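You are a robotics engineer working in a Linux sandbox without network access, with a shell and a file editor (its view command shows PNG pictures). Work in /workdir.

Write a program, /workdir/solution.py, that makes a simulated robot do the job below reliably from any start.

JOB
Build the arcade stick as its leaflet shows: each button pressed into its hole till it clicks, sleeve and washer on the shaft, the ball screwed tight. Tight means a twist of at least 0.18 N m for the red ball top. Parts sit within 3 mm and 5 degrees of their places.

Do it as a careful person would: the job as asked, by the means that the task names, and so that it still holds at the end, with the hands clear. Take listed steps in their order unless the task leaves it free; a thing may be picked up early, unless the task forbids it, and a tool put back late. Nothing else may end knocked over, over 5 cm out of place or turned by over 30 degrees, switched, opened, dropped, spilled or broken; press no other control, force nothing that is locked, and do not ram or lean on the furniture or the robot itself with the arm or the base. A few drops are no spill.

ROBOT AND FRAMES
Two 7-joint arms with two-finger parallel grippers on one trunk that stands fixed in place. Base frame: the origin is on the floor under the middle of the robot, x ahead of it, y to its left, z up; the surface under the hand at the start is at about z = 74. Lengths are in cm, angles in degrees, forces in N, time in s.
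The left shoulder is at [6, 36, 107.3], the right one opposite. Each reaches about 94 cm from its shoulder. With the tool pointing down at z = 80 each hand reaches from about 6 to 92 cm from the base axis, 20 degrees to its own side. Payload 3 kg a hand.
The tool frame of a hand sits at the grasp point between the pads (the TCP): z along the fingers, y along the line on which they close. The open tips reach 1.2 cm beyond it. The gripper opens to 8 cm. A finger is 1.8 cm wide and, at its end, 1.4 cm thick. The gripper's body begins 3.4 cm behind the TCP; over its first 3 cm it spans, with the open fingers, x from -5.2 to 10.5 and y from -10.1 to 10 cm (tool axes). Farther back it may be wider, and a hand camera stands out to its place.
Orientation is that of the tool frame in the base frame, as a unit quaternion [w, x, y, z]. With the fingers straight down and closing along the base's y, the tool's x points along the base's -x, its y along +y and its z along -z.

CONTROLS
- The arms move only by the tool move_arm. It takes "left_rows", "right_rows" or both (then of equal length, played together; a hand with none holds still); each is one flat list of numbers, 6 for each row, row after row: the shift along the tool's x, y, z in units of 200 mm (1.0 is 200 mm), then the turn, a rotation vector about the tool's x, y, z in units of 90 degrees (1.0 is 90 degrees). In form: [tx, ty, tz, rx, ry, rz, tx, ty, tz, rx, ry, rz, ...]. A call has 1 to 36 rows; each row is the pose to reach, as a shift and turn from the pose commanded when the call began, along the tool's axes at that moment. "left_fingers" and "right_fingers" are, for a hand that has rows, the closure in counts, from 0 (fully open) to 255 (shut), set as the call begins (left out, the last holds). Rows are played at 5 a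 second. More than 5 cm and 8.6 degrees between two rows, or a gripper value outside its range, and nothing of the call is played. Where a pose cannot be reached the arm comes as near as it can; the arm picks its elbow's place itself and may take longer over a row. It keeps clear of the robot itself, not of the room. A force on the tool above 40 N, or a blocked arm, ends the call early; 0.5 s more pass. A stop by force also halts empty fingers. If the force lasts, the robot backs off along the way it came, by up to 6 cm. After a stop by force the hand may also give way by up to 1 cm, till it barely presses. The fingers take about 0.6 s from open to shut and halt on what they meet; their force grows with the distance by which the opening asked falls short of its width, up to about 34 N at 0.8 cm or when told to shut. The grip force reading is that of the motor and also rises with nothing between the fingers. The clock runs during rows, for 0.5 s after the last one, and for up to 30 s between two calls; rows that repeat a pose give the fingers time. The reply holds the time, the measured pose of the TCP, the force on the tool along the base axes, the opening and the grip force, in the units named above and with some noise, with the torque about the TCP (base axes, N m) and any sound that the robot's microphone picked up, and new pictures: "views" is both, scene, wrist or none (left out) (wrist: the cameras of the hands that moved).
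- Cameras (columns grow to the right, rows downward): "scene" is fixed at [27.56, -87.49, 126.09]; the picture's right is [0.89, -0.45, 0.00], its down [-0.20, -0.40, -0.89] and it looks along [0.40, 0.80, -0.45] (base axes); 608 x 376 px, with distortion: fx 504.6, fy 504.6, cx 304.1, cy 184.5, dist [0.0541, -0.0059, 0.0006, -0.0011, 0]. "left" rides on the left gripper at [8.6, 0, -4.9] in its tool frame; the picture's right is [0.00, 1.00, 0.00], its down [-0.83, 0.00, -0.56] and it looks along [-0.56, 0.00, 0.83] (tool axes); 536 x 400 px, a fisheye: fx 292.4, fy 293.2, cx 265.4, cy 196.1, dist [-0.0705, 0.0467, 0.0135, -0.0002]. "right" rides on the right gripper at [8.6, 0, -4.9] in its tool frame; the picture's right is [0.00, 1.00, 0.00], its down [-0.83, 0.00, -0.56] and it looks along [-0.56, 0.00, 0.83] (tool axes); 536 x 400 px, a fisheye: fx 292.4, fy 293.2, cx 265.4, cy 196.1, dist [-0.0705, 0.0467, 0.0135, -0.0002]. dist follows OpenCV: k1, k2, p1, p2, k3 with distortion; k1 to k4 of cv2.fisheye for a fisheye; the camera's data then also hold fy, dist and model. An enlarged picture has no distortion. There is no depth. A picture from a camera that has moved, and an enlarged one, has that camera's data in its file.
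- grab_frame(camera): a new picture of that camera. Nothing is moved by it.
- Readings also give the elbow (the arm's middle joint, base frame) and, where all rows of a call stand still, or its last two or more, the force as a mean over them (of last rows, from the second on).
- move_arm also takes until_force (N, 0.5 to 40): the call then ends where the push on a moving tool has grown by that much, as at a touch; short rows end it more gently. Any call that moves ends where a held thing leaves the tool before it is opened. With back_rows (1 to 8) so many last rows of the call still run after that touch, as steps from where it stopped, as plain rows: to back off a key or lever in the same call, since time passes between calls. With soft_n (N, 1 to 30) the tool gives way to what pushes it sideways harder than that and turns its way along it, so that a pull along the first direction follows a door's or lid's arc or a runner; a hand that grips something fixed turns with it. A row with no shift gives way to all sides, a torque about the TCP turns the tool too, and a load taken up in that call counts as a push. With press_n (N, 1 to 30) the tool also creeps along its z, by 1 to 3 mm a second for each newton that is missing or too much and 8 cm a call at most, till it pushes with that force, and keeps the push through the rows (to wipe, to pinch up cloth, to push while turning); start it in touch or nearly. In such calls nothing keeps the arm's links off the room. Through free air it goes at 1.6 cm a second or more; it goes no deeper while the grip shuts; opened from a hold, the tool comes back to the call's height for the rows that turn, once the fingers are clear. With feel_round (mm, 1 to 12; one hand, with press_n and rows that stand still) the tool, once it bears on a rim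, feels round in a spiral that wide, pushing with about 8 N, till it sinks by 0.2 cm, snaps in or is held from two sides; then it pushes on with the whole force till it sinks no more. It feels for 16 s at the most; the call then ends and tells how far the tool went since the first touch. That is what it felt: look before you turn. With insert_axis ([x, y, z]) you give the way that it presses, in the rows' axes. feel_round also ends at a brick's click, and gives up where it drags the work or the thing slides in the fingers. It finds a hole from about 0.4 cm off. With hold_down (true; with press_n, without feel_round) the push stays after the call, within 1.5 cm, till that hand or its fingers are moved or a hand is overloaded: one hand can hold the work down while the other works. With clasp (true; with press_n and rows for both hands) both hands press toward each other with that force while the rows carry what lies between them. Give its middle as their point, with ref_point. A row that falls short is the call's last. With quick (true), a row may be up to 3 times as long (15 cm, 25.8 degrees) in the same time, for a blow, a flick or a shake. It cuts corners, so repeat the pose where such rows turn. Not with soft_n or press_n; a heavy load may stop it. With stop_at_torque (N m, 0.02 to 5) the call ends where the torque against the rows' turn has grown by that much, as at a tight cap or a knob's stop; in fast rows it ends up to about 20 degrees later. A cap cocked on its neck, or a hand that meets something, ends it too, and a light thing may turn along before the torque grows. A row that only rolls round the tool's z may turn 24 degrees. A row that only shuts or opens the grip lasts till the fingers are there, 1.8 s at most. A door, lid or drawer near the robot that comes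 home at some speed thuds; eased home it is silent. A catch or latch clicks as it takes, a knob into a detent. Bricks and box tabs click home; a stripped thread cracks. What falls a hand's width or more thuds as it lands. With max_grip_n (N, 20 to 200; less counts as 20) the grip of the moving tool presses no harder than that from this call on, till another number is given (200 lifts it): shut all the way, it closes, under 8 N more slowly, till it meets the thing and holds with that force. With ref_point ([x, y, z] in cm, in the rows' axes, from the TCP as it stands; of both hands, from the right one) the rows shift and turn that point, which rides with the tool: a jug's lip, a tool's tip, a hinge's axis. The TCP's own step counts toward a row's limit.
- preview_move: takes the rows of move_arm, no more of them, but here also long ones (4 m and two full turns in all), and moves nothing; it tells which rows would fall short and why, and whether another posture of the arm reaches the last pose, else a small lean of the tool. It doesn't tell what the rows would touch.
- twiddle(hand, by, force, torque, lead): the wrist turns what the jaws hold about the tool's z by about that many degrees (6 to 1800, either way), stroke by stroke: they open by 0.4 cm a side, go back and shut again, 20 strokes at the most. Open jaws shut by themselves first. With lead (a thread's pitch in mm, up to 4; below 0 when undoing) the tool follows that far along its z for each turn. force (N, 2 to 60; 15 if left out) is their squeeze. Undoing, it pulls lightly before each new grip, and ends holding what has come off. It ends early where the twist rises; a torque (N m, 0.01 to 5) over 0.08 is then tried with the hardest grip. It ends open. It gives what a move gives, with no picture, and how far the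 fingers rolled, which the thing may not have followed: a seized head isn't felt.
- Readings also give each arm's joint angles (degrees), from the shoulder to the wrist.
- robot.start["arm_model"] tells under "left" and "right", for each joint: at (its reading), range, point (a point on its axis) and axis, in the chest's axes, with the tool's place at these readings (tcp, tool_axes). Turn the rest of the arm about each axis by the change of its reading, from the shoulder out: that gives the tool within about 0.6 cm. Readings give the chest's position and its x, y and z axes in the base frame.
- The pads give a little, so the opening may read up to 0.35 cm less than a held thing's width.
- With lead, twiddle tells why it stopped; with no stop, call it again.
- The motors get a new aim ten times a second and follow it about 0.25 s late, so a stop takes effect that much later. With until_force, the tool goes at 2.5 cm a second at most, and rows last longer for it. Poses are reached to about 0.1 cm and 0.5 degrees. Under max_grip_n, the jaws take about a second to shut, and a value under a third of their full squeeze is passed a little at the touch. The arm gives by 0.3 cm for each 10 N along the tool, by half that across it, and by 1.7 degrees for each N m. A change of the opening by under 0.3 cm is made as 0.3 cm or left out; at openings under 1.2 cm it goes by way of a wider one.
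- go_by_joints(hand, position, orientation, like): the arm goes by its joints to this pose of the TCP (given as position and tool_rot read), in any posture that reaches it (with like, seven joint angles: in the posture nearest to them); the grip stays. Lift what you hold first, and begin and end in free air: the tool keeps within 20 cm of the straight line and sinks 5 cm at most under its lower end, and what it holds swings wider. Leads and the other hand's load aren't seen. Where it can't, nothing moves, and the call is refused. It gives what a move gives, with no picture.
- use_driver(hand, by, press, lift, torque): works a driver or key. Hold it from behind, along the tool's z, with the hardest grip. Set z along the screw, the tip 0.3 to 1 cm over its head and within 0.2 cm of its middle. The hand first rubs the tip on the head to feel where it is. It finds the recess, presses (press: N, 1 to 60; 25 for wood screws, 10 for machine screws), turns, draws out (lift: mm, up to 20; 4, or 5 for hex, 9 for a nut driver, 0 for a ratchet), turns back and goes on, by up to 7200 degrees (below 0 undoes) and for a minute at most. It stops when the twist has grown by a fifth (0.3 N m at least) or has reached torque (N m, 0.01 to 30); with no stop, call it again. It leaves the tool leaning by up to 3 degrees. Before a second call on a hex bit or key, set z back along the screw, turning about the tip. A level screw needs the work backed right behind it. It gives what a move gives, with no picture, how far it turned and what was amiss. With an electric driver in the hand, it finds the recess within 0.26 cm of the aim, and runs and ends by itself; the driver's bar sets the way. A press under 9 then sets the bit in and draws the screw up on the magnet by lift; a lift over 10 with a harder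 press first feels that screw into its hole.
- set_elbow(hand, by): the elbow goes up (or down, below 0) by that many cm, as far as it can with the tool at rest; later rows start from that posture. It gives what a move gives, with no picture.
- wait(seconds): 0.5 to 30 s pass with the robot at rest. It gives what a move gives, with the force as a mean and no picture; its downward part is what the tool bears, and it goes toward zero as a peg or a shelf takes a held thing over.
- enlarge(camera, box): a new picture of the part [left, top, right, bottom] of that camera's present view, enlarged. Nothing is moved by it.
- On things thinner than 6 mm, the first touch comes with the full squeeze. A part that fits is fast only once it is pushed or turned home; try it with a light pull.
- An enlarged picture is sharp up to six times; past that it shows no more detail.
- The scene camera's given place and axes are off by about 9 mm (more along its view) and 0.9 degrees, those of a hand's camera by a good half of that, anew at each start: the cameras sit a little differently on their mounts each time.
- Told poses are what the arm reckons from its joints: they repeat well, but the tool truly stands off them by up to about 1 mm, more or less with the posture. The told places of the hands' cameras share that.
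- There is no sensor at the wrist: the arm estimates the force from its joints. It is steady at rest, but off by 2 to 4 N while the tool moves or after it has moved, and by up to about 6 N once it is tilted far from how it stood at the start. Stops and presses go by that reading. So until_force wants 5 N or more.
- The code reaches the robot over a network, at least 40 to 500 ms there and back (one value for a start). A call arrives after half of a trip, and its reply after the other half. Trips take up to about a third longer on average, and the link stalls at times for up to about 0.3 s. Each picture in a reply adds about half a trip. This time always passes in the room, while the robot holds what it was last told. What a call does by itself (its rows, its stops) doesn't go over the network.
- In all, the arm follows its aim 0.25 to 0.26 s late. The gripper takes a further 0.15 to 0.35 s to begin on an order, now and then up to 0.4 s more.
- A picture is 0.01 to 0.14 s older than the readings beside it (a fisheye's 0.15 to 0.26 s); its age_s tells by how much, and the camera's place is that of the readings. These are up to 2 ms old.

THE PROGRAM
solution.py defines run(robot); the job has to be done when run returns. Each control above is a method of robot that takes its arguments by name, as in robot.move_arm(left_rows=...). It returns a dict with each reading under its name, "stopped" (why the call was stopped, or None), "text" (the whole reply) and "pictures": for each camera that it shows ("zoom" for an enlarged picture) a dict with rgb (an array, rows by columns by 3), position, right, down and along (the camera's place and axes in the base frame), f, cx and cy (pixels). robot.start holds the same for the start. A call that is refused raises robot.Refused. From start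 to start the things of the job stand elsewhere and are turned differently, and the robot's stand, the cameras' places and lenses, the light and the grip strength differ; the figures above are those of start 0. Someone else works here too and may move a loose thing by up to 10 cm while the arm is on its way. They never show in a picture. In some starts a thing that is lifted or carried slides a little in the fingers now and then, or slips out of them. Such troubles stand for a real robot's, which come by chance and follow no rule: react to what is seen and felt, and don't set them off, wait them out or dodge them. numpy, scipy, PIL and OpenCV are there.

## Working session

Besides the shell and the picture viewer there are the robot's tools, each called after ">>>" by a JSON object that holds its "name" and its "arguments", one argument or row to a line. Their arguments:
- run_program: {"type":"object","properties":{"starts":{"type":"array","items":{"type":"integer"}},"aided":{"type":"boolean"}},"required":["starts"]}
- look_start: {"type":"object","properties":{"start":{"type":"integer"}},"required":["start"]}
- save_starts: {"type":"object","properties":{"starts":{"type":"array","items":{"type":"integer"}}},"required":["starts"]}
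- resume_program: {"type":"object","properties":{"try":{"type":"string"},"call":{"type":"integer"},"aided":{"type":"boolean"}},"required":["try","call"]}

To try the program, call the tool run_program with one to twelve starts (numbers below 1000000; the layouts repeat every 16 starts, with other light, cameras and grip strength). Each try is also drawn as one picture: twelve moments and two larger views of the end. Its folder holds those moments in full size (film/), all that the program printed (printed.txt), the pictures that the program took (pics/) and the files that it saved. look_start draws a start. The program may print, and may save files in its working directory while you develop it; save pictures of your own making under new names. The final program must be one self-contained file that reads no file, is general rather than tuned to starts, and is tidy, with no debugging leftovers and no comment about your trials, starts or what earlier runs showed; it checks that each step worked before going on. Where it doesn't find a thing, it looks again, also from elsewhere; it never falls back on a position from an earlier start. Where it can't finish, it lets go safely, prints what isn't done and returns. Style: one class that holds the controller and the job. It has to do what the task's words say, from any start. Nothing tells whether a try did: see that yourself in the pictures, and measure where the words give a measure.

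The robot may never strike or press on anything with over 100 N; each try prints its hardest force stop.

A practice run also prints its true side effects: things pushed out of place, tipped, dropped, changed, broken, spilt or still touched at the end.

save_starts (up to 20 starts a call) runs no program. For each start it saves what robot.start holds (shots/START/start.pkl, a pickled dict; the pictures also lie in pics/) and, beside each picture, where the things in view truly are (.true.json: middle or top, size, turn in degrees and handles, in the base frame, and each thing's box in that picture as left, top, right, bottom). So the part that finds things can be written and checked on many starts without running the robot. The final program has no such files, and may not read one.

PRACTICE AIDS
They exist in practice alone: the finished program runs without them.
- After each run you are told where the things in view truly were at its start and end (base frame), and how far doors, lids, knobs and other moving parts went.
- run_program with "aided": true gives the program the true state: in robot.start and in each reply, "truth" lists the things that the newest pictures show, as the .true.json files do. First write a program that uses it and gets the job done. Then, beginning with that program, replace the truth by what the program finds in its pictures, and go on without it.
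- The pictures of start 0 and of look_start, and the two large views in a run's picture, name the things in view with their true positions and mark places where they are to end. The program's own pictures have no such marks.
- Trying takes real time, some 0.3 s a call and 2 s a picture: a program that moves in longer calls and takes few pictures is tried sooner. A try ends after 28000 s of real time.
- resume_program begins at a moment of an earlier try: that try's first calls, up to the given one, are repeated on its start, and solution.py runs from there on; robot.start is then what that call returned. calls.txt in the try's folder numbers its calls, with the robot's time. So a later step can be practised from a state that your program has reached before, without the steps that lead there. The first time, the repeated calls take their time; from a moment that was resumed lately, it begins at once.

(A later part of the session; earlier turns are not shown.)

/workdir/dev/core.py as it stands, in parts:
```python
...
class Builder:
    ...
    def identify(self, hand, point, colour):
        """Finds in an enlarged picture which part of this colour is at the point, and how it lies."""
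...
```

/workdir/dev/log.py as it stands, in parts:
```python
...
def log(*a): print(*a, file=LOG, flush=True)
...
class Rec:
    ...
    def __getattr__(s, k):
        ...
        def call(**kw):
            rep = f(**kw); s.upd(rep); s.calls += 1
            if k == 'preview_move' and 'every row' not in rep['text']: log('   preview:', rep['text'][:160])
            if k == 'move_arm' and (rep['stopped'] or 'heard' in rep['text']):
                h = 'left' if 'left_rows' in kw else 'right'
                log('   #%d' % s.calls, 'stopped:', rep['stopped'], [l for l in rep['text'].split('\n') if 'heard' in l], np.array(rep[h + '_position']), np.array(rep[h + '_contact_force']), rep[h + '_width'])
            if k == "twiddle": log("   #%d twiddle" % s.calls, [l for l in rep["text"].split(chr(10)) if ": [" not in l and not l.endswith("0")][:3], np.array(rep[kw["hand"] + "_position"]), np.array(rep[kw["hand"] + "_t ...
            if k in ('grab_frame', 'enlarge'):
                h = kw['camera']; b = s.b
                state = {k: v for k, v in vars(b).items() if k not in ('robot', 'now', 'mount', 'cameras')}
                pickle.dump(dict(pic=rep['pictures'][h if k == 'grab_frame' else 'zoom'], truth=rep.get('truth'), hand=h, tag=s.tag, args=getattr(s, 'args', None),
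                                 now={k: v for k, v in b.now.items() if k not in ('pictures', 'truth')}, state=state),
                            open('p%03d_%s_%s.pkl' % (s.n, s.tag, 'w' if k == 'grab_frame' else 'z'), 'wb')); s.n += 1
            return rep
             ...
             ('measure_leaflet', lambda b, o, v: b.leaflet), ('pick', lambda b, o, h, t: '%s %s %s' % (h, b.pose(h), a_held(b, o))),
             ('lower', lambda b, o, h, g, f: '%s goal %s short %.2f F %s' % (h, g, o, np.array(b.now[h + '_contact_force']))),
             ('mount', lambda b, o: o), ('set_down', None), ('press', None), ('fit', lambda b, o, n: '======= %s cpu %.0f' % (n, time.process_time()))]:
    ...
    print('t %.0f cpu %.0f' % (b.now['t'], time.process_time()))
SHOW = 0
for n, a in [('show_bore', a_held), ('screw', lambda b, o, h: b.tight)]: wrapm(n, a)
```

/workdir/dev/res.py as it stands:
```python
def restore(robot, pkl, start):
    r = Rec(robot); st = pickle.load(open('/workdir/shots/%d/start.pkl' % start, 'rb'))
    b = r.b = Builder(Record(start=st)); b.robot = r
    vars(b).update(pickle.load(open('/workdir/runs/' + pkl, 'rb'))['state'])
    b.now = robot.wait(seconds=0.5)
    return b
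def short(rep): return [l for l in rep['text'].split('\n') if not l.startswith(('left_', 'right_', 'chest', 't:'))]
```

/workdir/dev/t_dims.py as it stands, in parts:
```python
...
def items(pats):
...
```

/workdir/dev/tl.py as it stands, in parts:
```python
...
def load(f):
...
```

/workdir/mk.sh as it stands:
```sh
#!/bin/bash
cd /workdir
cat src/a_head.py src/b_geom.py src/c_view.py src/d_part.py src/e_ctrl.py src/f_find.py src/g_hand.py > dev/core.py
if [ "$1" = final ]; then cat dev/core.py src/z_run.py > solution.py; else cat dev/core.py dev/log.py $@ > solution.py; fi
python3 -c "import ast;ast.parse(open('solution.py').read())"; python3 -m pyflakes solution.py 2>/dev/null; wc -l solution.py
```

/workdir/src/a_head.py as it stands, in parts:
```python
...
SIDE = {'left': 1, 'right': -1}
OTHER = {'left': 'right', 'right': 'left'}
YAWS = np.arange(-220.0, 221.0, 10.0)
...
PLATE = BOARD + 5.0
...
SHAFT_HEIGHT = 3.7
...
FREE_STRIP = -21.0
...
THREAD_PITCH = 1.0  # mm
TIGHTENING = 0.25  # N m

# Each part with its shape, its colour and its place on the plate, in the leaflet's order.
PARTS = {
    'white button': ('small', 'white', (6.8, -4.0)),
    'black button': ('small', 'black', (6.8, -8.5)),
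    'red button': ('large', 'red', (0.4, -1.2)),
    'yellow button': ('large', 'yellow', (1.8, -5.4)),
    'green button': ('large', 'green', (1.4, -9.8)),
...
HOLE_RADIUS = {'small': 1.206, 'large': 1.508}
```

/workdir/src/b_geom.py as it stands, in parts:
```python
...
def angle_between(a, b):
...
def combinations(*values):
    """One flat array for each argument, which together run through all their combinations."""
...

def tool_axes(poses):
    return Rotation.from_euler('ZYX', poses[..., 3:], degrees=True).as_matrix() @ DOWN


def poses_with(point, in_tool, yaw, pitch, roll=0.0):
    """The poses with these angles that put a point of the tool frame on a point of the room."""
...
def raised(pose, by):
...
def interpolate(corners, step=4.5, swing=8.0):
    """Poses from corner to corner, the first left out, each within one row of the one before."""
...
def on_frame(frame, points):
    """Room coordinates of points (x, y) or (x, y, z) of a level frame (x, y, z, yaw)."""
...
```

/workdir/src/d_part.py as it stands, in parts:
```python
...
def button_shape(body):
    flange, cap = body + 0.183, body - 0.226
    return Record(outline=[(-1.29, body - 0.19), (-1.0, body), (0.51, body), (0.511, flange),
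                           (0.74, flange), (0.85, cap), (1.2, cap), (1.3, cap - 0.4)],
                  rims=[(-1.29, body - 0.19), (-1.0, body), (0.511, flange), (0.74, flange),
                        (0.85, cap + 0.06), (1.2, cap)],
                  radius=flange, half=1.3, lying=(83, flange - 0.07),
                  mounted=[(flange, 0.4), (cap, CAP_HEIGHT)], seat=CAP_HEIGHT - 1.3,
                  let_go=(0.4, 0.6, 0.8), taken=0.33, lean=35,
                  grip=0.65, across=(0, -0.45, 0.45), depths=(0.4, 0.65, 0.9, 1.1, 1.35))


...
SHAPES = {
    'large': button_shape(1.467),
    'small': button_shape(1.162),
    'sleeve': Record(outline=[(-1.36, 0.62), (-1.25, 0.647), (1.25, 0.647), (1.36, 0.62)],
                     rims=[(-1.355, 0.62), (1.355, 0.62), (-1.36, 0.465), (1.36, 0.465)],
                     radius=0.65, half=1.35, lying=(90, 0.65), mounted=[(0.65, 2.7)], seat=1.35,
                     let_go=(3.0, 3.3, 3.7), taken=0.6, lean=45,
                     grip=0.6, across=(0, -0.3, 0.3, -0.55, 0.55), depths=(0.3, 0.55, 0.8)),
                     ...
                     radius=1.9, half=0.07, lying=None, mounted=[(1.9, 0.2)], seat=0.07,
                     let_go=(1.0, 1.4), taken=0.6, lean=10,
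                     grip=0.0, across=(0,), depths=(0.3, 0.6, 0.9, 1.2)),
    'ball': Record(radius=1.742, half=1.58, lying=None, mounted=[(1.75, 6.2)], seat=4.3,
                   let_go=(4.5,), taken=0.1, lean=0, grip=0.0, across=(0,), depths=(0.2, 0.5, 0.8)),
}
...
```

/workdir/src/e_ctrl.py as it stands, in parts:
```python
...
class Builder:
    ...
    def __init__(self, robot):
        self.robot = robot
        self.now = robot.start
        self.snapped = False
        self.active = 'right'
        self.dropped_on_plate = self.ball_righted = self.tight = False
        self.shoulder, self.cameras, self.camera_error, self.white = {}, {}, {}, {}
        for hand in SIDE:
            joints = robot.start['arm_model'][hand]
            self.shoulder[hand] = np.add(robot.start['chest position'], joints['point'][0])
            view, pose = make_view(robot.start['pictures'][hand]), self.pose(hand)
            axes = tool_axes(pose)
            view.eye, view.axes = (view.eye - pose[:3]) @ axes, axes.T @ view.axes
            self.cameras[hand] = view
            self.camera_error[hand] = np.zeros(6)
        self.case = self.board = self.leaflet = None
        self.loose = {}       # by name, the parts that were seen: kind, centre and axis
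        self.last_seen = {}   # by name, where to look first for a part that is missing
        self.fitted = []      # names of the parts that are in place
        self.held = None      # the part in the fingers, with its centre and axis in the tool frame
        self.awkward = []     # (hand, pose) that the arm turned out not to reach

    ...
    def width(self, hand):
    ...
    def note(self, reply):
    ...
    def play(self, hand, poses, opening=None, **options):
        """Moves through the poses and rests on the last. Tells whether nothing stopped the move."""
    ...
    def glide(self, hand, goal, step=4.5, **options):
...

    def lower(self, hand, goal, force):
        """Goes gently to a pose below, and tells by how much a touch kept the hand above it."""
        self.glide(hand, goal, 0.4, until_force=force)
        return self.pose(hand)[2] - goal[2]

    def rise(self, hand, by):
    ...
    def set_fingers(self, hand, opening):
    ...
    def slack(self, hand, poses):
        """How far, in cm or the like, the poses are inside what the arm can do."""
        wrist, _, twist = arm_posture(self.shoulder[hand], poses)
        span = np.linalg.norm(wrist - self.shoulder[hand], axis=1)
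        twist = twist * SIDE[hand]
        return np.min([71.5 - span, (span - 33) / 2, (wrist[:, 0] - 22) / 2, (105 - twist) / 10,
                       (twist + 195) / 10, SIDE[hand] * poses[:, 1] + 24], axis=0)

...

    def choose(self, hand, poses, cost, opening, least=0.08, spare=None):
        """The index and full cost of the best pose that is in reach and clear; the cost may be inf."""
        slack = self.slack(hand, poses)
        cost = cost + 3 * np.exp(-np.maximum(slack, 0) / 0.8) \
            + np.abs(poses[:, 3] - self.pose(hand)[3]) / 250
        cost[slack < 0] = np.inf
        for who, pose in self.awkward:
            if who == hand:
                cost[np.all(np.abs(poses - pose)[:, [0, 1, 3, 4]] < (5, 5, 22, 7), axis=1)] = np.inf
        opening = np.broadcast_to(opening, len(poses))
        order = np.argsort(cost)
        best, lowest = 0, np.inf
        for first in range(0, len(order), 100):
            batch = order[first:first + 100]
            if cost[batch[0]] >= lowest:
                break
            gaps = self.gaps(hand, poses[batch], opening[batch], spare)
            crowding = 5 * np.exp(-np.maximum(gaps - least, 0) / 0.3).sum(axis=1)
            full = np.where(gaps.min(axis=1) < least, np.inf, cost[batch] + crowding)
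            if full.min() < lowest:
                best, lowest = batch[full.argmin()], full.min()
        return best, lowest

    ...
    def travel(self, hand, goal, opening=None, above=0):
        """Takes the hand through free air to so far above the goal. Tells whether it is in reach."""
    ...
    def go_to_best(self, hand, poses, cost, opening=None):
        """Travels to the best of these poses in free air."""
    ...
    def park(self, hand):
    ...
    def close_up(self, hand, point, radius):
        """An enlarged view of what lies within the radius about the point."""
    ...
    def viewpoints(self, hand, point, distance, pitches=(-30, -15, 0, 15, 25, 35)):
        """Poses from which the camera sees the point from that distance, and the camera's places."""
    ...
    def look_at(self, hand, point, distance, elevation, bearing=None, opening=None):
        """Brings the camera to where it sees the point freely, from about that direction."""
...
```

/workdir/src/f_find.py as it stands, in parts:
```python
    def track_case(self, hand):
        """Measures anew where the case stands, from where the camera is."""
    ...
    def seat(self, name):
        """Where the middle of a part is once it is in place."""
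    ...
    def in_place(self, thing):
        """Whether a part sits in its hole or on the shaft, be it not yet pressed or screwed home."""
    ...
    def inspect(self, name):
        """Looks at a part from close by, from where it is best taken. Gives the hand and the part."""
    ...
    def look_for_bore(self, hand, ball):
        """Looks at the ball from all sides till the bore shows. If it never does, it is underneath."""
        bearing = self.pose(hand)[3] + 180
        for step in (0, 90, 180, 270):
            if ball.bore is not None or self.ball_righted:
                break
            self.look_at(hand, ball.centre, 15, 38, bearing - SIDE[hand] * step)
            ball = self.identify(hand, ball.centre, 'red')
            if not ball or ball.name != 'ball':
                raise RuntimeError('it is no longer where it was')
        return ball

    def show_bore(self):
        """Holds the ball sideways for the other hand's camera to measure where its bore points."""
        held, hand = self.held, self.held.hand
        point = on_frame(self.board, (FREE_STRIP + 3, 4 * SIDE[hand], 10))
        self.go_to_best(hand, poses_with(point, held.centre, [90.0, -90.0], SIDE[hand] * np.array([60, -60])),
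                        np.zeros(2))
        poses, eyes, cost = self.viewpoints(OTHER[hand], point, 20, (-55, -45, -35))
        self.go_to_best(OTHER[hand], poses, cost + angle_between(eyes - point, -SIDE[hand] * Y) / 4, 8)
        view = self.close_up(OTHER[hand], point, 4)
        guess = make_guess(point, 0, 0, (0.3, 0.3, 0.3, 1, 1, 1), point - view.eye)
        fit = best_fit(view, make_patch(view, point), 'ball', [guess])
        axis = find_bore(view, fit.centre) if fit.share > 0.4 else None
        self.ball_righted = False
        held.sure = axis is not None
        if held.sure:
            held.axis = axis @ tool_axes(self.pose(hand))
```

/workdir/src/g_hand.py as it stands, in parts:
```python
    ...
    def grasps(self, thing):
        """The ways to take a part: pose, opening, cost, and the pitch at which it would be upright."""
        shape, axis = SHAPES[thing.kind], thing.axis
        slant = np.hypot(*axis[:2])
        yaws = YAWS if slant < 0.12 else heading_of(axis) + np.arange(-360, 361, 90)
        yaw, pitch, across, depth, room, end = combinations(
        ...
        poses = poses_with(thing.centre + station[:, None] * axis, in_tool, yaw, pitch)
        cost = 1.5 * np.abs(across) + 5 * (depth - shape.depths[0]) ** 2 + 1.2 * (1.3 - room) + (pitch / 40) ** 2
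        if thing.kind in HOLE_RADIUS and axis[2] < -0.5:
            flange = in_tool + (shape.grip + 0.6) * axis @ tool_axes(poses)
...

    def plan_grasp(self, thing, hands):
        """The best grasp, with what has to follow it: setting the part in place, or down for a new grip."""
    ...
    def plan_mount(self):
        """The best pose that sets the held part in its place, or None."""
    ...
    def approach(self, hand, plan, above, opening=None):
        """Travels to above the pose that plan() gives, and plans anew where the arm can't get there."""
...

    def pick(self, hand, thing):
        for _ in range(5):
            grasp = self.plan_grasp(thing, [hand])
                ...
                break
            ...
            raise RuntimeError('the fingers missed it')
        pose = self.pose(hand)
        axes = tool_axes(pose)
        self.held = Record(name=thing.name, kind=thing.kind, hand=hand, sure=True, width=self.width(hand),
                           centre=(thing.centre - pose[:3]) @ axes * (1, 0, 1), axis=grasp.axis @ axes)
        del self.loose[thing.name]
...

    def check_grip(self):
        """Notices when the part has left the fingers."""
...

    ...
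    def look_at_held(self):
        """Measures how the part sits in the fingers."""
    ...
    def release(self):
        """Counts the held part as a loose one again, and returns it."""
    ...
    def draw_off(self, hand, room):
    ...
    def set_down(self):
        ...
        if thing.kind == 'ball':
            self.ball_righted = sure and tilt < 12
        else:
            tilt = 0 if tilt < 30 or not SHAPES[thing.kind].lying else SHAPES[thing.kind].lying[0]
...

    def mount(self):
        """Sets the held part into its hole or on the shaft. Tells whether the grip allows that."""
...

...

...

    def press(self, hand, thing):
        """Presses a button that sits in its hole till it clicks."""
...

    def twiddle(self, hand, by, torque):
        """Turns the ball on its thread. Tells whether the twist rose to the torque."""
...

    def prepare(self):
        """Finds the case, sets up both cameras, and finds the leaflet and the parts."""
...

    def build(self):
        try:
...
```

```bash
cd /workdir && grep -v "stopped: stopped in row\| lower left\|twiddle \[" runs/017_start22/log.txt | tail -n +5| sed 's/the commanded pose now lies.*got//; s/the force on the tool changed by as much as was asked/FORCE/' | cut -c1-320
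```

```text
OFF (0.5, 0) [66.16 14.24 85.97 89.84 -0.08 -0.08] [ 0.9 -0.3  0.7] ([66.2, 14.2, 85.6], 2)
OFF (0, 0) [65.67 14.32 85.62 89.84 -0.   -0.16] [ 1.  -0.4 -0.2] ([65.7, 14.3, 85.2], 0)
OFF (0.08, 0) [65.68 14.29 85.91 90.08  0.24 -0.08] [ 1.1 -0.7  0.3] ([65.7, 14.3, 85.5], 0)
OFF (0.16, 0) [65.78 14.24 85.98 90.16 -0.    0.32] [1.3 0.3 0. ] ([65.8, 14.2, 85.5], 0)
OFF (0.24, 0) [65.87 14.22 86.01 89.68 -0.   -0.16] [ 1.1  0.  -0.4] ([65.9, 14.2, 85.6], 0)
OFF (-0.08, 0) [65.51 14.35 85.62 90.16  0.   -0.16] [ 0.5 -0.2  0.4] ([65.5, 14.3, 85.2], 0)
OFF (-0.16, 0) [65.45 14.35 85.63 89.84 -0.24  0.08] [ 0.6 -0.7  0.1] ([65.5, 14.3, 85.2], 0)
OFF (-0.24, 0) [65.4  14.34 85.64 90.16  0.08 -0.24] [ 1.1 -0.1 -0.3] ([65.4, 14.3, 85.2], 0)
OFF (0, 0.1) [65.53 14.36 85.92 89.68  0.16 -0.  ] [-0.5 -0.4 -0.8] ([65.5, 14.3, 85.5], 0)
OFF (0, 0.2) [65.64 14.45 86.   90.16  0.08 -0.08] [1.5 0.2 0.5] ([65.7, 14.4, 85.6], 0)
OFF (0, 0.3) [65.58 14.6  85.99 90.16  0.49  0.16] [ 0.3 -0.1 -0.8] ([65.6, 14.6, 85.6], 1)
OFF (0, -0.1) [65.56 14.23 85.96 89.84 -0.24  0.08] [0.4 0.1 0. ] ([65.6, 14.2, 85.5], 1)
OFF (0, -0.2) [65.68 14.02 85.99 90.16 -0.    0.16] [1.1 0.6 0.8] ([65.7, 14.0, 85.6], 1)
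OFF (0, -0.3) [65.64 14.01 85.99 90.16  0.16  0.  ] [ 0.1 -0.7  1.6] ([65.7, 14.0, 85.6], 1)
HELD TURN (0, 0) [65.57 14.25 85.93 89.6   0.08  0.08]
turned [ 65.54  14.22  85.88 -90.49   0.4   -0.08] [-3.9 -0.7  4.1] ([65.5, 14.2, 85.5], 2)
pull False 0.710000000000008 [ 1.4  0.  -0.5] ([65.6, 14.3, 86.2], 2)
HELD TURN (0, 0) [65.67 14.32 85.96 90.16  0.08  0.24]
turned [65.54 14.27 85.8  -0.34 -0.11  0.34] [-1.7  1.1  2.1] ([65.6, 14.3, 85.4], 2)
pull False 0.6899999999999977 [ 0.  -0.4 -1.9] ([65.6, 14.2, 86.1], 2)
HELD TURN (0.4, 0) [66.02 14.32 85.97 90.16 -0.24 -0.08]
turned [ 66.01  14.3   85.94 -90.32  -0.41  -0.24] [-0.3  0.7  4.8] ([66.0, 14.3, 85.5], 1)
pull False 0.7199999999999989 [ 0.2  0.2 -2.4] ([66.0, 14.3, 86.3], 1)
TILT 15 [66.22 14.32 85.79  0.34 14.7  -0.07] ([66.1, 14.3, 85.4], 16)
turned [ 65.4   14.24  85.58 -90.32   0.24  -0.24] [-6.9  0.6  4.3] ([65.4, 14.4, 85.2], 0)
pull True 0.0 [-3.8 -1.8  1. ] ([65.4, 14.4, 85.2], 0)
tw 1080 0.25 ['fingers rolled: 1050.0', 'strokes: 7'] [  65.29   14.4    85.31 -240.51   -0.26   -0.91] 5.07 ([65.4, 14.4, 84.9], 0)
tw 1080 0.25 ['fingers rolled: 900.0', 'strokes: 6'] [  65.27   14.35   85.05 -240.93    0.26   -0.69] 5.07 ([65.3, 14.4, 84.6], 0)
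tw 1080 0.25 ['fingers rolled: 135.0', 'strokes: 3', 'stopped: the twist at the wrist rose to the torque asked for'] [  65.23   14.39   84.97 -152.59    0.69    0.05] 5.07 ([65.3, 14.4, 84.6], 0)
tw 200 0.25 ['fingers rolled: 1.0', 'strokes: 2', 'stopped: the twist at the wrist rose to the torque asked for'] [  65.18   14.42   84.95 -154.82    0.7     0.04] 5.07 ([65.3, 14.5, 84.6], 0)
tw 200 0.35 ['fingers rolled: 1.0', 'strokes: 2', 'stopped: the twist at the wrist rose to the torque asked for'] [  65.17   14.5    84.91 -161.      0.57    0.09] 4.99 ([65.2, 14.5, 84.6], 0)
tw 200 0.5 ['fingers rolled: 200.0', 'strokes: 2'] [  65.15   14.6    84.85 -180.57    0.92    0.22] 5.15 ([65.2, 14.5, 84.6], 0)
tw 200 0.8 ['fingers rolled: 200.0', 'strokes: 2'] [  65.15   14.59   84.88 -200.17    1.35   -0.24] 5.15 ([65.2, 14.6, 84.6], 0)
```

```bash
cd /workdir && python3 - <<'EOF'
import re
def sub(f, a, b, n=1):
    s = open(f).read(); assert s.count(a) >= 1, (f, a); open(f, 'w').write(s.replace(a, b) if n == 0 else s.replace(a, b, n))
def between(f, a, b, new):
    s = open(f).read(); i = s.index(a); j = s.index(b, i) if b else len(s); open(f, 'w').write(s[:i] + new + s[j:])
open('dev/ed.py', 'w').write('''def sub(f, a, b, n=1):
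    f = '/workdir/src/' + f if '/' not in f else f
    s = open(f).read(); assert s.count(a) >= 1, (f, a); open(f, 'w').write(s.replace(a, b) if n == 0 else s.replace(a, b, n))
def between(f, a, b, new):
    f = '/workdir/src/' + f if '/' not in f else f
    s = open(f).read(); i = s.index(a); j = s.index(b, i) if b else len(s); open(f, 'w').write(s[:i] + new + s[j:])
''')
G = 'src/g_hand.py'
sub('src/a_head.py', "TIGHTENING = 0.25  # N m\n", "TIGHTENING = (0.28, 0.28, 0.28, 0.28, 0.22)  # N m, the last for fingers that slip on the ball\n")
between(G, "    def mount(self):", "    def press(self", '''    def rim_height(self, pose):
        """The height of the tool at which the held part is level with its hole or the shaft's tip."""
        held = self.held
        rim = self.case[2] + (0 if held.kind in HOLE_RADIUS else SHAFT_HEIGHT)
        return rim + SHAPES[held.kind].half - (tool_axes(pose) @ held.centre)[2]

    def line_up(self):
        """Holds the part just over its place and measures it there. Gives the pose that sets it in."""
        pose = self.plan_mount()
        if pose is None:
            return None
        if not self.travel(self.held.hand, pose, None, self.rim_height(pose) + 1 - pose[2]):
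            raise RuntimeError('the arm does not reach its place')
        self.look_at_held()
        return self.plan_mount()

    def touch(self, pose, offset):
        """Lowers the held part toward the pose, shifted by the offset. Tells how far it sank in."""
        hand, here = self.held.hand, self.pose(self.held.hand)
        pose = pose + np.append(offset, np.zeros(4))
        rim = self.rim_height(pose)
        over = [raised(corner, rim + 0.6 - corner[2]) for corner in (here, pose)]
        self.play(hand, interpolate([here, *over], 0.8))
        self.lower(hand, pose, *SHAPES[self.held.kind].push)
        self.check_grip()
        return rim - self.pose(hand)[2]

    def find_thread(self, pose):
        """Touches the shaft with the ball, spot after spot, till it sinks from its flat into its bore."""
        flat = self.touch(pose, (0.45, 0))
        for offset in honeycomb(0.17):
            depth = self.touch(pose, offset)
            flat = min(flat, depth)
            if depth > flat + SHAPES['ball'].taken:
                return True
        return False

    def mount(self):
        """Sets the held part into its hole or on the shaft. Tells whether the grip allows that."""
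        held = self.held
        if self.approach(held.hand, self.plan_mount, 9) is None:
            return False
        self.check_grip()
        self.track_case(held.hand)
        for offset in honeycomb(0.22)[:1 if held.kind == 'ball' else 7]:
            pose = self.line_up()
            if pose is None:
                return False
            if held.kind == 'ball':
                held.sure = self.find_thread(pose)
                if held.sure:
                    return True
            elif self.touch(pose, offset) > SHAPES[held.kind].taken:
                return True
            self.rise(held.hand, 1.5)
        raise RuntimeError('it does not go in')

''')
sub(G, "    def pick(self, hand, thing):\n", '''    def take_hold(self, hand, thing, axis):
        """Counts a loose part as held, centred between the fingers, and lifts it."""
        pose = self.pose(hand)
        axes = tool_axes(pose)
        self.held = Record(name=thing.name, kind=thing.kind, hand=hand, sure=True, width=self.width(hand),
                           centre=(thing.centre - pose[:3]) @ axes * (1, 0, 1), axis=axis @ axes)
        del self.loose[thing.name]
        self.rise(hand, 3)
        self.check_grip()

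    def pick(self, hand, thing):
''')
between(G, "        pose = self.pose(hand)\n        axes = tool_axes(pose)\n        self.held = Record(name=thing.name, kind=thing.kind, hand=hand, sure=True, width=self.width(hand),\n                           centre=(thing.centre - pose[:3]) @ axes * (1, 0, 1), axis=grasp", "    def check_grip", "        self.take_hold(hand, thing, grasp.axis)\n\n")
between(G, "    def twiddle(self", "    def prepare(self", '''    def twiddle(self, hand, by, torques):
        """Turns the ball on its thread, once for each torque, till it stops. Tells why it did."""
        for torque in torques:
            self.note(self.robot.twiddle(hand=hand, by=by, force=20, torque=torque,
                                         lead=np.sign(by) * THREAD_PITCH))
            if self.now['stopped']:
                break
        return self.now['stopped'] or ''

    def screw(self, hand):
        """Turns the ball, which sits on the shaft between the fingers, till it is tight."""
        self.tight = 'rose to the torque' in self.twiddle(hand, 1080, TIGHTENING)
        self.set_fingers(hand, 5)
        self.rise(hand, 4)

    def mend_ball(self, hand, ball):
        """Screws a loose ball on further, and takes off again one that is tight before it is down."""
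        poses = poses_with(ball.centre, 0.5 * Z, YAWS, 0)
        pose = self.approach(hand, lambda: poses[self.choose(hand, poses, 0 * YAWS, 5, spare=ball)[0]], 3.2, 5)
        if self.lower(hand, pose, 8) > 0.3:
            raise RuntimeError('the fingers met something on their way down')
        if not self.tight:
            return self.screw(hand)
        self.tight = False
        if 'still held' in self.twiddle(hand, -1080, [0.6] * 5):
            self.set_fingers(hand, 0)
            ball.centre = ball.centre + (self.pose(hand) - pose)[:3]
            self.take_hold(hand, ball, Z)

    # ------------------------------------------------------------ the job

    def advance(self, name):
        """Takes the next step with this part. Tells whether the part is then in place for good."""
        if not self.held:
            hand, thing = self.inspect(name)
            if self.in_place(thing):
                return self.secure(hand, thing)
            if name == 'ball':
                self.pick_ball(hand, thing)
            else:
                self.pick(hand, thing)
        if name == 'ball' and not self.held.sure:
            self.show_bore()
        self.snapped = self.tight = False
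        if not self.mount():
            self.set_down()
            return False
        hand = self.held.hand
        thing = self.release()
        thing.centre, thing.axis = self.seat(name), Z
        if name == 'ball':
            self.screw(hand)
        else:
            self.draw_off(hand, 0.8)
        return False

    def secure(self, hand, thing):
        """Sends a part home that sits in its place. Tells whether it is home."""
        if thing.kind in HOLE_RADIUS:
            self.press(hand, thing)
        elif thing.kind == 'ball' and not (self.tight and thing.centre[2] < self.seat('ball')[2] + 0.35):
            self.mend_ball(hand, thing)
            return False
        return True

    def fit(self, name):
        """Works on a part till it is in place. Where a step fails, it starts again from what is there."""
        troubles = 0
        for _ in range(24):
            try:
                if self.advance(name):
                    self.loose.pop(name, None)
                    return self.fitted.append(name)
            except self.troubles as trouble:
                print('%s: %s' % (name, trouble))
                self.back_off()
                troubles += 1
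                if troubles == 8:
                    break
        raise RuntimeError('the %s could not be fitted' % name)

    def back_off(self):
        if self.pose(self.active)[2] < PLATE + 10:
            self.rise(self.active, 4)
        try:
            self.check_grip()
        except RuntimeError as trouble:
            print(trouble)

''')
between(G, "    def build(self):", None, '''    def withdraw(self):
        """Sets down what is still in the fingers, and takes the hands clear of the work."""
        for _ in range(3):
            try:
                if self.held:
                    self.set_down()
                return self.park(self.active)
            except self.troubles as trouble:
                print('Withdrawing: %s.' % trouble)
                self.back_off()

    def build(self):
        try:
            self.prepare()
            for name in PARTS:
                self.fit(name)
        except self.troubles as trouble:
            print('Stopped: %s.' % trouble)
        self.withdraw()
        missing = [name for name in PARTS if name not in self.fitted]
        print('Not done: %s.' % ', '.join(missing) if missing else 'The arcade stick is built.')
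''')
sub(G, "    def check_grip(self):", '''    def pick_ball(self, hand, ball):
        """Takes the ball. Unless its bore shows, it stands on its flat, or has rolled since it did."""
        if self.ball_history != 'righted':
            ball = self.look_for_bore(hand, ball)
        sure = ball.bore is not None or self.ball_history != 'handled'
        self.ball_history = 'handled'
        self.pick(hand, ball)
        self.held.sure = sure

    def check_grip(self):''')
sub(G, "            self.ball_righted = sure and tilt < 12\n", "            self.ball_history = 'righted' if sure and tilt < 16 else 'handled'\n")
sub('src/e_ctrl.py', "        self.dropped_on_plate = self.ball_righted = self.tight = False\n", "        self.dropped_on_plate = self.tight = False\n        self.ball_history = 'untouched'\n        self.troubles = RuntimeError, robot.Refused\n")
sub('src/e_ctrl.py', '''    def lower(self, hand, goal, force):
        """Goes gently to a pose below, and tells by how much a touch kept the hand above it."""
        self.glide(hand, goal, 0.4, until_force=force)''', '''    def lower(self, hand, goal, force, step=0.4):
        """Goes gently to a pose below, and tells by how much a touch kept the hand above it."""
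        self.glide(hand, goal, step, until_force=force)''')
F = 'src/f_find.py'
sub(F, "if ball.bore is not None or self.ball_righted:", "if ball.bore is not None:")
sub(F, "        self.ball_righted = False\n", "")
between(F, "        point = on_frame(self.board, (FREE_STRIP + 3", "        view = self.close_up(OTHER[hand], point, 4)", '''        point = on_frame(self.board, (FREE_STRIP + 3, 4 * SIDE[hand], 12))
        sideways = poses_with(point, held.centre, [90.0, -90.0], SIDE[hand] * np.array([74, -74]))
        self.go_to_best(hand, sideways, np.zeros(2))
        self.check_grip()
        poses, eyes, cost = self.viewpoints(OTHER[hand], point, 20, (-60, -55, -45))
        askew = angle_between(eyes - point, tool_axes(self.pose(hand))[:, 2])
        self.go_to_best(OTHER[hand], poses, cost + askew / 3, 8)
''')
D = 'src/d_part.py'
sub(D, "let_go=(0.4, 0.6, 0.8), taken=0.33, lean=35,", "let_go=(0.4, 0.6, 0.8), push=(15, 0.4), taken=0.33, lean=35,")
sub(D, "let_go=(3.0, 3.3, 3.7), taken=0.6, lean=45,", "let_go=(3.0, 3.3, 3.7), push=(7, 0.3), taken=0.6, lean=45,")
sub(D, "let_go=(1.0, 1.4), taken=0.6, lean=10,", "let_go=(1.0, 1.4), push=(7, 0.3), taken=0.6, lean=10,")
sub(D, "let_go=(4.5,), taken=0.1, lean=0, grip", "let_go=(4.4,), push=(6, 0.2), taken=0.22, lean=0,\n                   grip")
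sub('src/b_geom.py', "def tool_axes(poses):", '''def honeycomb(spacing):
    """The 19 innermost points of a lattice of triangles, from the middle outward."""
    points = spacing * np.stack(combinations(*[range(-2, 3)] * 2), axis=1) @ [(1, 0), (0.5, 0.866)]
    return points[np.argsort(np.linalg.norm(points, axis=1))[:19]]


def tool_axes(poses):''')
sub('dev/log.py', "SHOW = 0\n", "")
sub('dev/log.py', "('lower', lambda b, o, h, g, f:", "('touch', lambda b, o, p, off: '%s depth %.2f' % (np.array(off), o)), ('lower', lambda b, o, h, g, f, *a:")
sub('dev/log.py', "('robot', 'now', 'mount', 'cameras')", "('robot', 'now', 'mount', 'cameras', 'troubles')")
sub('dev/log.py', '''[l for l in rep["text"].split(chr(10)) if ": [" not in l and not l.endswith("0")][:3]''', '''rep['stopped']''')
EOF
./mk.sh; cat dev/t_plan.py dev/tl.py; grep -n "yellow" runs/014_start19/log.txt | tail -5 | cut -c1-200; grep -h -B6 "left the tool" runs/01*/log.txt | cut -c1-170
```

```text
1650 solution.py
exec(open('dev/tl.py').read())
d,b,v=load(sorted(glob.glob(sys.argv[1]+'/p*.pkl'))[-1]); th=b.loose[sys.argv[2]]; print(th.centre,b.leaflet,b.case)
w=b.grasps(th)
for hand in SIDE:
    sl=b.slack(hand,w.poses); ok=np.where((sl>-1.5)&(w.cost<99))[0]
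    if not len(ok): continue
    G=np.concatenate([b.gaps(hand,w.poses[ok[i:i+200]],w.opening[ok[i:i+200]],th)[:,:4] for i in range(0,len(ok),200)])
    m=np.minimum(G.min(1),sl[ok]/2)
    for i in np.argsort(-m)[:8]: print(hand,w.poses[ok[i]],'slack %.2f'%sl[ok[i]],G[i],w.opening[ok[i]].round(1),(th.centre+0.65*Z-w.poses[ok[i],:3])@tool_axes(w.poses[ok[i]]))
import pickle,glob,sys,time,warnings; warnings.simplefilter("ignore")
exec(open('dev/core.py').read())
np.set_printoptions(precision=2,suppress=True,linewidth=200)
TN = {'sleeve': 'shaft sleeve', 'washer': 'red dust washer', 'ball': 'red ball top'}
def tname(n): return TN.get(n, n.replace(' button', ' arcade button'))
UN={tname(n):n for n in PARTS}
def load(f):
    d=pickle.load(open(f,'rb')); b=Builder.__new__(Builder); h=d['hand']; b.now=d['now']
    if 'state' in d: vars(b).update(d['state'])
    else:
        b.shoulder={k:np.array([6,36*s,107.3]) for k,s in SIDE.items()}; b.camera_error={h:d['error']}; b.white={h:d['white']} if d['white'] is not None else {}
        b.place_case(d['case']); b.leaflet.frame[0]+=3; b.loose={}; b.fitted=d['fitted']; b.held=None; b.last_seen={}
    b.awkward=[]
    v=b.view_of(h,d['pic'])
    if d['tag']=='look_at_held': v.screens=b.finger_screens(h)
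    d['T']={UN[t['name']]:t for t in d['truth'] or [] if t['name'] in UN}
    return d,b,v
def draw(view,r,c,size=200,rad=2.8,txt=''):
    p=make_patch(view,c); cam=p.camera; k=size/(2*rad)
    cells=(np.arange(size)-size/2)/k; g=flat_grid(c,cam.axes[:,1],cam.axes[:,0],cells,cells)
    im=(np.clip(colours_at(view,g)/255,0,1)**0.6*255).astype(np.uint8)
    if r is not None and r.share>0:
        pts,_=part_edges(r.kind,r.centre,r.axis,view.eye); pts=pts[visible(view,pts)]
        for u in (project(cam,pts)-80)/20*k+size/2: cv2.circle(im,tuple((u*16).astype(int)),12,(0,255,255),-1,cv2.LINE_AA,4)
        txt+=' %s %.2f %.0f t%.0f'%(r.kind,r.share,r.score,angle_between(r.axis,Z))
    cv2.putText(im,txt,(2,12),0,0.4,(255,255,0))
    return im
def sheet(ims,cols,out='pics/m0.png'):
    ims=ims+[np.zeros_like(ims[0])]*(-len(ims)%cols)
    cv2.imwrite(out,np.vstack([np.hstack(ims[i:i+cols]) for i in range(0,len(ims),cols)])[...,::-1])
9:69 #43 p16 identify yellow button [85.22  6.36 75.2 ] share 0.84 score 91 tilt 0 hd 49 ERR [-0.08 -0.14 -0.1 ] tilt 0/0
61:240 #147 fit raised RuntimeError('the yellow button could not be fitted')
119 #84 p31 scan left 11
119 #85 p32 identify white button [50.11 23.54 75.35] share 0.78 score 60 tilt 180 hd -132 ERR [ 0.01 -0.06  0.05] tilt 180/180
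126 #88 p32 lower left goal [  50.3    23.87   76.48 -120.    -35.      0.  ] short -0.02 F [-2.5  1.   0. ]
129 #90 p32 pick left [  50.3    23.82   79.41 -119.98  -35.03   -0.35] white button sure True c [ 0.35 -0.    1.11] a [0.57 0.   0.82] w 2.23 ERR [0.02 0.02 0.1 ] tilt 1
129 #90 p32 mount False
134 #93 p33 look_at_held white button sure True c [ 0.33 -0.04  1.12] a [0.57 0.   0.82] w 2.23 ERR [-0.04 -0.1  -0.05] tilt 95/95
   #95 stopped: stopped in row 5 (left hand): the held thing left the tool; the commanded pose is now the measured one [] [45.97 -1.97 82.97] [ 4.2  0.8 -1.4] 0.0
136 #95 set_down raised RuntimeError('the move was stopped: stopped in row 5 (left hand): the held thing left the tool; the commanded pose is now the measured one')
--
1267 #705 p162 identify ball [56.31  2.02 75.67] share 0.92 score 33 tilt 0 hd 0 ERR [ 0.11  0.02 -0.03] tilt 0/35
1272 #708 p163 identify ball [56.27  1.96 75.64] share 0.94 score 34 tilt 0 hd 0 ERR [ 0.07 -0.04 -0.06] tilt 0/35
1277 #711 p164 identify ball [56.19  2.02 75.61] share 0.93 score 33 tilt 0 hd 0 ERR [-0.01  0.02 -0.09] tilt 0/35
1286 #714 p165 identify ball [56.26  2.09 75.65] share 0.93 score 33 tilt 0 hd 0 ERR [ 0.06  0.09 -0.05] tilt 0/35
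1292 #717 p165 lower left goal [56.26  2.09 76.15  0.    0.    0.  ] short 0.00 F [-1.  -2.1  1.8]
1296 #719 p165 pick left [56.23  2.07 79.1   0.   -0.11 -0.23] ball sure True c [ 0.03 -0.    0.49] a [-0. -0. -1.] w 3.31 ERR [ 0.1   0.07 -0.09] tilt 0/35
   #721 stopped: stopped in row 10 (left hand): the held thing left the tool; the commanded pose is now the measured one [] [57.81  6.65 84.34] [-2.1 -1.1 -1.9] 0.0
1300 #721 show_bore raised RuntimeError('the move was stopped: stopped in row 10 (left hand): the held thing left the tool; the commanded pose is now the measured one')
```

```bash
cd /workdir && python3 dev/t_plan.py runs/014_start19 'yellow button' 2>&1 | cut -c1-200; python3 - <<'EOF'
import json,glob
for s in range(16):
    T={}
    for f in glob.glob('/workdir/shots/%d/pics/*.true.json'%s)+glob.glob('/workdir/shots/%d/pics/*.true.json'%(s+16))+glob.glob('/workdir/shots/%d/pics/*.true.json'%(s+32)):
        j=json.load(open(f)); j=j if isinstance(j,list) else j.get('things',j)
        for t in j: T[t['name']]=t
    c=T['arcade stick case']['centre']
    print(s,c[:2],[(n.split()[0] if 'button' in n else n.split()[-1],round(t['centre'][0]-c[0],1),round(t['centre'][1]-c[1],1),t.get('tilt')) for n,t in T.items() if t['centre'][0]-c[0]>9 and abs(t['centre'][1]-c[1])<25], 11-len([n for n in T if 'stick' not in n]))
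EOF
```

```text
[85.22  6.36 75.2 ] namespace(frame=array([89.78,  6.33, 74.  , -0.46]), width=44.0) [71.85  5.95 80.13  0.56]
left [  84.43    6.37   77.04 -180.     15.      0.  ] slack 0.10 [-0.14  2.56  0.68  1.65] 4.0 [0.45 0.   1.35]
left [  84.43    6.37   77.04 -180.     15.      0.  ] slack 0.10 [-0.14  2.56  0.68  1.65] 4.6 [0.45 0.   1.35]
left [  84.87    6.37   77.15 -180.     15.      0.  ] slack -0.28 [-0.02  2.23  1.1   1.76] 4.0 [-0.    0.    1.35]
left [  84.87    6.37   77.15 -180.     15.      0.  ] slack -0.28 [-0.02  2.23  1.1   1.76] 4.6 [-0.    0.    1.35]
left [  84.89    6.48   77.15 -200.     15.      0.  ] slack 0.03 [-0.16  2.15  0.56  1.76] 4.6 [-0.    0.    1.35]
left [  84.89    6.48   77.15 -200.     15.      0.  ] slack 0.03 [-0.16  2.15  0.56  1.76] 4.0 [-0.    0.    1.35]
left [  84.87    6.43   77.15 -190.     15.      0.  ] slack -0.05 [-0.16  2.09  0.65  1.76] 4.6 [-0.    0.    1.35]
left [  84.87    6.43   77.15 -190.     15.      0.  ] slack -0.05 [-0.16  2.09  0.68  1.76] 4.0 [-0.    0.    1.35]
right [  84.9     5.81   77.12 -120.     45.      0.  ] slack -1.27 [-1.87  0.23  0.44  1.64] 4.6 [-0.45 -0.    1.35]
right [  84.9     5.81   77.12 -120.     45.      0.  ] slack -1.27 [-1.87  0.23  0.44  1.64] 4.0 [-0.45 -0.    1.35]
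right [  84.99    5.97   76.95 -120.     45.      0.  ] slack -1.46 [-2.05  0.07  0.26  1.46] 4.6 [-0.45 -0.    1.1 ]
right [  84.99    5.97   76.95 -120.     45.      0.  ] slack -1.46 [-2.05  0.07  0.26  1.46] 4.0 [-0.45 -0.    1.1 ]
right [ 84.3    5.83  76.79 210.    30.     0.  ] slack -1.31 [-2.08  3.32  0.1   1.3 ] 4.0 [0.45 0.   1.35]
right [ 84.3    5.83  76.79 210.    30.     0.  ] slack -1.31 [-2.08  3.18  0.1   1.3 ] 4.6 [0.45 0.   1.35]
right [ 84.4    5.68  76.79 220.    30.     0.  ] slack -1.47 [-2.08  2.28  0.1   1.3 ] 4.6 [0.45 0.   1.35]
right [ 84.4    5.68  76.79 220.    30.     0.  ] slack -1.47 [-2.08  2.28  0.1   1.3 ] 4.0 [0.45 0.   1.35]
0 [72.0, -9.0] [] 0
1 [62.0, -4.0] [('blue', 14.7, -23.9, 83), ('leaflet', 26.0, 1.6, 0)] 0
2 [67.0, -9.0] [] 0
3 [72.0, 6.0] [('yellow', 13.3, 0.5, 0), ('green', 13.4, -15.8, 0)] 0
4 [62.0, -4.0] [('sleeve', 12.9, 13.1, 0), ('leaflet', 29.3, -1.0, 0)] 0
5 [72.0, -4.0] [('white', 13.6, 14.0, 0)] 0
6 [67.0, 6.0] [('blue', 13.1, -21.4, 0), ('leaflet', 27.2, 2.9, 0)] 0
7 [62.0, 6.0] [('leaflet', 26.7, 0.3, 0)] 0
8 [77.0, 6.0] [] 0
9 [67.0, -4.0] [] 0
10 [67.0, -9.0] [('yellow', 13.3, 5.8, 0), ('green', 13.6, -12.3, 0), ('leaflet', 28.2, 2.0, 0)] 0
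11 [72.0, 6.0] [] 0
12 [67.0, 1.0] [('purple', 14.5, -21.4, 83)] 0
13 [72.0, 11.0] [] 0
14 [72.0, 1.0] [] 0
15 [72.0, 6.0] [] 0
```

```bash
cd /workdir && python3 - <<'EOF'
exec(open('dev/ed.py').read())
sub('d_part.py', "depths=(0.4, 0.65, 0.9, 1.1, 1.35))", "depths=(0.4, 0.65, 0.9, 1.1, 1.3, 1.45, 1.6))")
sub('e_ctrl.py', "71.5 - span", "71.75 - span")
sub('e_ctrl.py', "cost + 3 * np.exp(-np.maximum(slack, 0) / 0.8)", "cost + 4 * np.exp(-np.maximum(slack, 0) / 0.8)")
sub('e_ctrl.py', "< (5, 5, 22, 7), axis=1)] = np.inf", "< (5, 5, 22, 7), axis=1)] += 25")
sub('e_ctrl.py', "            if who == hand:\n", "            if who == hand:\n                cost[np.all(np.abs(poses - pose) < (0.3, 0.3, 5, 12, 3, 20), axis=1)] = np.inf\n")
sub('g_hand.py', "        cost = 1.5 * np.abs(across) + 5 * (depth - shape.depths[0]) ** 2 + 1.2 * (1.3 - room) + (pitch / 40) ** 2\n",
 "        cost = 1.5 * np.abs(across) + 1.2 * (1.3 - room) + (pitch / 40) ** 2\n        cost += 5 * (depth - shape.depths[0]) ** 2 + 25 * np.maximum(depth - 1.3, 0)\n")
EOF
cat > dev/x.py <<'EOF'
def run(robot):
    b = restore(robot, '014_start22/p083_identify_z.pkl', 22); h = 'left'
    def tr():
        t = [t for t in robot.grab_frame(camera=h)['truth'] if 'washer' in t['name']]; return t and (t[0]['centre'], t[0]['tilt'], t[0]['size'])
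    b.pick(h, b.loose['washer'])
    p = np.array([47., 14, 75.6, 0, 0, 0]); b.travel(h, p, None, 1); b.lower(h, p, 6); th = b.release(); b.draw_off(h, 1.2)
    log('down', tr())
    for mode in ('touch', 'press2', 'press5', 'pitch'):
        b.loose['washer'].centre[2] = 74.07
        b.look_at(h, b.loose['washer'].centre, 15, 58, 180, 5)
        th = b.identify(h, b.loose['washer'].centre, 'red')
        p = np.array([*th.centre[:2], 74.8, 0, 0, 0])
        if mode == 'pitch': p[4] = -15; p[0] += 0.5
        b.glide(h, raised(p, 3)); b.set_fingers(h, 4.8); b.glide(h, raised(p, 1.0), 1); b.lower(h, p, 5, 0.15)
        log(mode, 'touch', b.pose(h), b.now[h + '_contact_force'])
        if mode.startswith('press'): b.play(h, np.tile(b.pose(h), (6, 1)), 0, press_n=int(mode[-1]))
        else: b.set_fingers(h, 0)
        log('shut', b.width(h), b.pose(h), b.now[h + '_contact_force'], tr())
        b.rise(h, 2); log('lifted', b.width(h), tr())
        b.glide(h, b.pose(h) + (0, 5, 3, 60, 0, 0)); b.glide(h, raised(p, 2)); log('shaken', b.width(h), tr())
        b.glide(h, raised(p, 0.8), 1); b.draw_off(h, 1.2); b.set_fingers(h, 5)
EOF
./mk.sh dev/res.py dev/x.py;  python3 - <<'EOF'
exec(open('/workdir/dev/tl.py').read())
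d,b,v=load(sorted(glob.glob('runs/014_start19/p*.pkl'))[-1]); th=b.loose['yellow button']
t=time.time(); print(b.plan_grasp(th,SIDE), time.time()-t)
EOF
```

```text
1680 solution.py
namespace(hand='left', cost=np.float64(26.984509174999108), pose=array([  84.8 ,    6.37,   77.4 , -180.  ,   15.  ,    0.  ]), opening=np.float64(4.6000000000000005), size=np.float64(3.3000000000000003), axis=array([0., 0., 1.])) 1.9555068016052246
```

>>> {"name": "resume_program", "arguments": {
  "try": "runs/014_start22",
  "call": 324,
  "aided": true
}}

```text
start 22: the program crashed; ended at 448 s after 0 calls; force stops 0; side effects: none; picture: runs/018_start22/film.png
truly, at the start (base frame, cm): shaft sleeve middle [77.7, 31.9, 76.6], turned -123.0 degrees; red dust washer middle [66.5, 34.0, 76.5], turned -90.0 degrees; red arcade button middle [69.0, -28.7, 75.3], turned -76.0 degrees; yellow arcade button middle [59.2, -31.5, 75.3], turned 58.0 degrees; green arcade button middle [56.8, -21.3, 76.5], turned -173.0 degrees; blue arcade button middle [80.1, -15.4, 75.3], turned -30.0 degrees; orange arcade button middle [51.5, -24.6, 75.3], turned -70.0 degrees; purple arcade button middle [59.3, -12.6, 76.5], turned 83.0 degrees; white arcade button middle [51.0, 29.6, 75.3], turned 103.0 degrees; black arcade button middle [81.0, 37.9, 75.3], turned 149.0 degrees; red ball top middle [59.0, 34.0, 76.9], turned -170.0 degrees; arcade stick case middle [67.0, 6.0, 79.5], turned -90.0 degrees; arcade stick board middle [67.0, 6.0, 75.4], turned -90.0 degrees
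truly, at the end (base frame, cm): shaft sleeve middle [65.9, 14.2, 81.6], turned -127.0 degrees; red dust washer middle [66.5, 34.0, 76.5], turned -90.0 degrees; red arcade button middle [67.4, 4.8, 79.7], turned -77.0 degrees; yellow arcade button middle [68.8, 0.6, 79.7], turned 119.0 degrees; green arcade button middle [68.4, -3.8, 79.7], turned 87.0 degrees; blue arcade button middle [62.6, 5.4, 79.7], turned -30.0 degrees; orange arcade button middle [64.0, 1.2, 79.7], turned -108.0 degrees; purple arcade button middle [63.6, -3.2, 79.7], turned 134.0 degrees; white arcade button middle [73.8, 2.0, 79.7], turned 104.0 degrees; black arcade button middle [73.8, -2.5, 79.7], turned 88.0 degrees; red ball top middle [59.0, 34.0, 76.9], turned -170.0 degrees; arcade stick case middle [67.0, 6.0, 79.5], turned -90.0 degrees; arcade stick board middle [67.0, 6.0, 75.4], turned -90.0 degrees; arcade stick leaflet middle [94.2, 8.9, 87.3], turned -88.0 degrees
Traceback (most recent call last):
  File "solution.py", line 1661, in run
    b = restore(robot, '014_start22/p083_identify_z.pkl', 22); h = 'left'
  File "solution.py", line 1655, in restore
    b = r.b = Builder(Record(start=st)); b.robot = r
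              ~~~~~~~^^^^^^^^^^^^^^^^^^
  File "solution.py", line 693, in __init__
    self.troubles = RuntimeError, robot.Refused
                                  ^^^^^^^^^^^^^
AttributeError: 'types.SimpleNamespace' object has no attribute 'Refused'
```

```bash
cd /workdir && grep -v "stopped: stopped in row\| lower left" runs/018_start22/log.txt | cut -c1-220; tail -n 5 runs/018_start22/printed.txt
```

```text
              ~~~~~~~^^^^^^^^^^^^^^^^^^
  File "solution.py", line 693, in __init__
    self.troubles = RuntimeError, robot.Refused
                                  ^^^^^^^^^^^^^
AttributeError: 'types.SimpleNamespace' object has no attribute 'Refused'
```

```bash
cd /workdir && python3 - <<'EOF'
exec(open('dev/ed.py').read())
sub('dev/res.py', "Record(start=st)", "Record(start=st, Refused=robot.Refused)")
sub('d_part.py', "1.3, 1.45, 1.6))", "1.3, 1.42, 1.55))")
sub('e_ctrl.py', "least=0.08", "least=0.02")
sub('e_ctrl.py', "crowding = 5 * np.exp", "crowding = 6 * np.exp")
EOF
./mk.sh dev/res.py dev/x.py;  python3 - <<'EOF'
exec(open('/workdir/dev/tl.py').read())
d,b,v=load(sorted(glob.glob('runs/014_start19/p*.pkl'))[-1]); th=b.loose['yellow button']
t=time.time(); print(b.plan_grasp(th,SIDE), time.time()-t)
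EOF
```

```text
1680 solution.py
namespace(hand='left', cost=np.float64(23.193559550233314), pose=array([  84.85,    6.37,   77.22, -180.  ,   15.  ,    0.  ]), opening=np.float64(4.6000000000000005), size=np.float64(3.3000000000000003), axis=array([0., 0., 1.])) 1.9956755638122559
```

>>> {"name": "resume_program", "arguments": {
  "try": "runs/014_start22",
  "call": 324,
  "aided": true
}}

```text
start 22: the program crashed; ended at 449 s after 1 calls; force stops 0; side effects: none; picture: runs/019_start22/film.png
truly, at the start (base frame, cm): shaft sleeve middle [77.7, 31.9, 76.6], turned -123.0 degrees; red dust washer middle [66.5, 34.0, 76.5], turned -90.0 degrees; red arcade button middle [69.0, -28.7, 75.3], turned -76.0 degrees; yellow arcade button middle [59.2, -31.5, 75.3], turned 58.0 degrees; green arcade button middle [56.8, -21.3, 76.5], turned -173.0 degrees; blue arcade button middle [80.1, -15.4, 75.3], turned -30.0 degrees; orange arcade button middle [51.5, -24.6, 75.3], turned -70.0 degrees; purple arcade button middle [59.3, -12.6, 76.5], turned 83.0 degrees; white arcade button middle [51.0, 29.6, 75.3], turned 103.0 degrees; black arcade button middle [81.0, 37.9, 75.3], turned 149.0 degrees; red ball top middle [59.0, 34.0, 76.9], turned -170.0 degrees; arcade stick case middle [67.0, 6.0, 79.5], turned -90.0 degrees; arcade stick board middle [67.0, 6.0, 75.4], turned -90.0 degrees
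truly, at the end (base frame, cm): shaft sleeve middle [65.9, 14.2, 81.6], turned -127.0 degrees; red dust washer middle [66.5, 34.0, 76.5], turned -90.0 degrees; red arcade button middle [67.4, 4.8, 79.7], turned -77.0 degrees; yellow arcade button middle [68.8, 0.6, 79.7], turned 119.0 degrees; green arcade button middle [68.4, -3.8, 79.7], turned 87.0 degrees; blue arcade button middle [62.6, 5.4, 79.7], turned -30.0 degrees; orange arcade button middle [64.0, 1.2, 79.7], turned -108.0 degrees; purple arcade button middle [63.6, -3.2, 79.7], turned 134.0 degrees; red ball top middle [59.0, 34.0, 76.9], turned -170.0 degrees; arcade stick case middle [67.0, 6.0, 79.5], turned -90.0 degrees; arcade stick board middle [67.0, 6.0, 75.4], turned -90.0 degrees; arcade stick leaflet middle [94.2, 8.9, 87.3], turned -88.0 degrees
Traceback (most recent call last):
  File "solution.py", line 1664, in run
    b.pick(h, b.loose['washer'])
              ~~~~~~~^^^^^^^^^^
KeyError: 'washer'
```

```bash
cd /workdir && grep -v "stopped: stopped in row\| lower left" runs/019_start22/log.txt | cut -c1-220; tail -n 5 runs/019_start22/printed.txt
```

```text
  File "solution.py", line 1664, in run
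    b.pick(h, b.loose['washer'])
              ~~~~~~~^^^^^^^^^^
KeyError: 'washer'
```

```bash
cd /workdir && sed -i "s/    b.pick(h, b.loose\['washer'\])/    b.pick(h, b.identify(h, b.last_seen['washer'], 'red'))/" dev/x.py && ./mk.sh dev/res.py dev/x.py
```

```text
1680 solution.py
```

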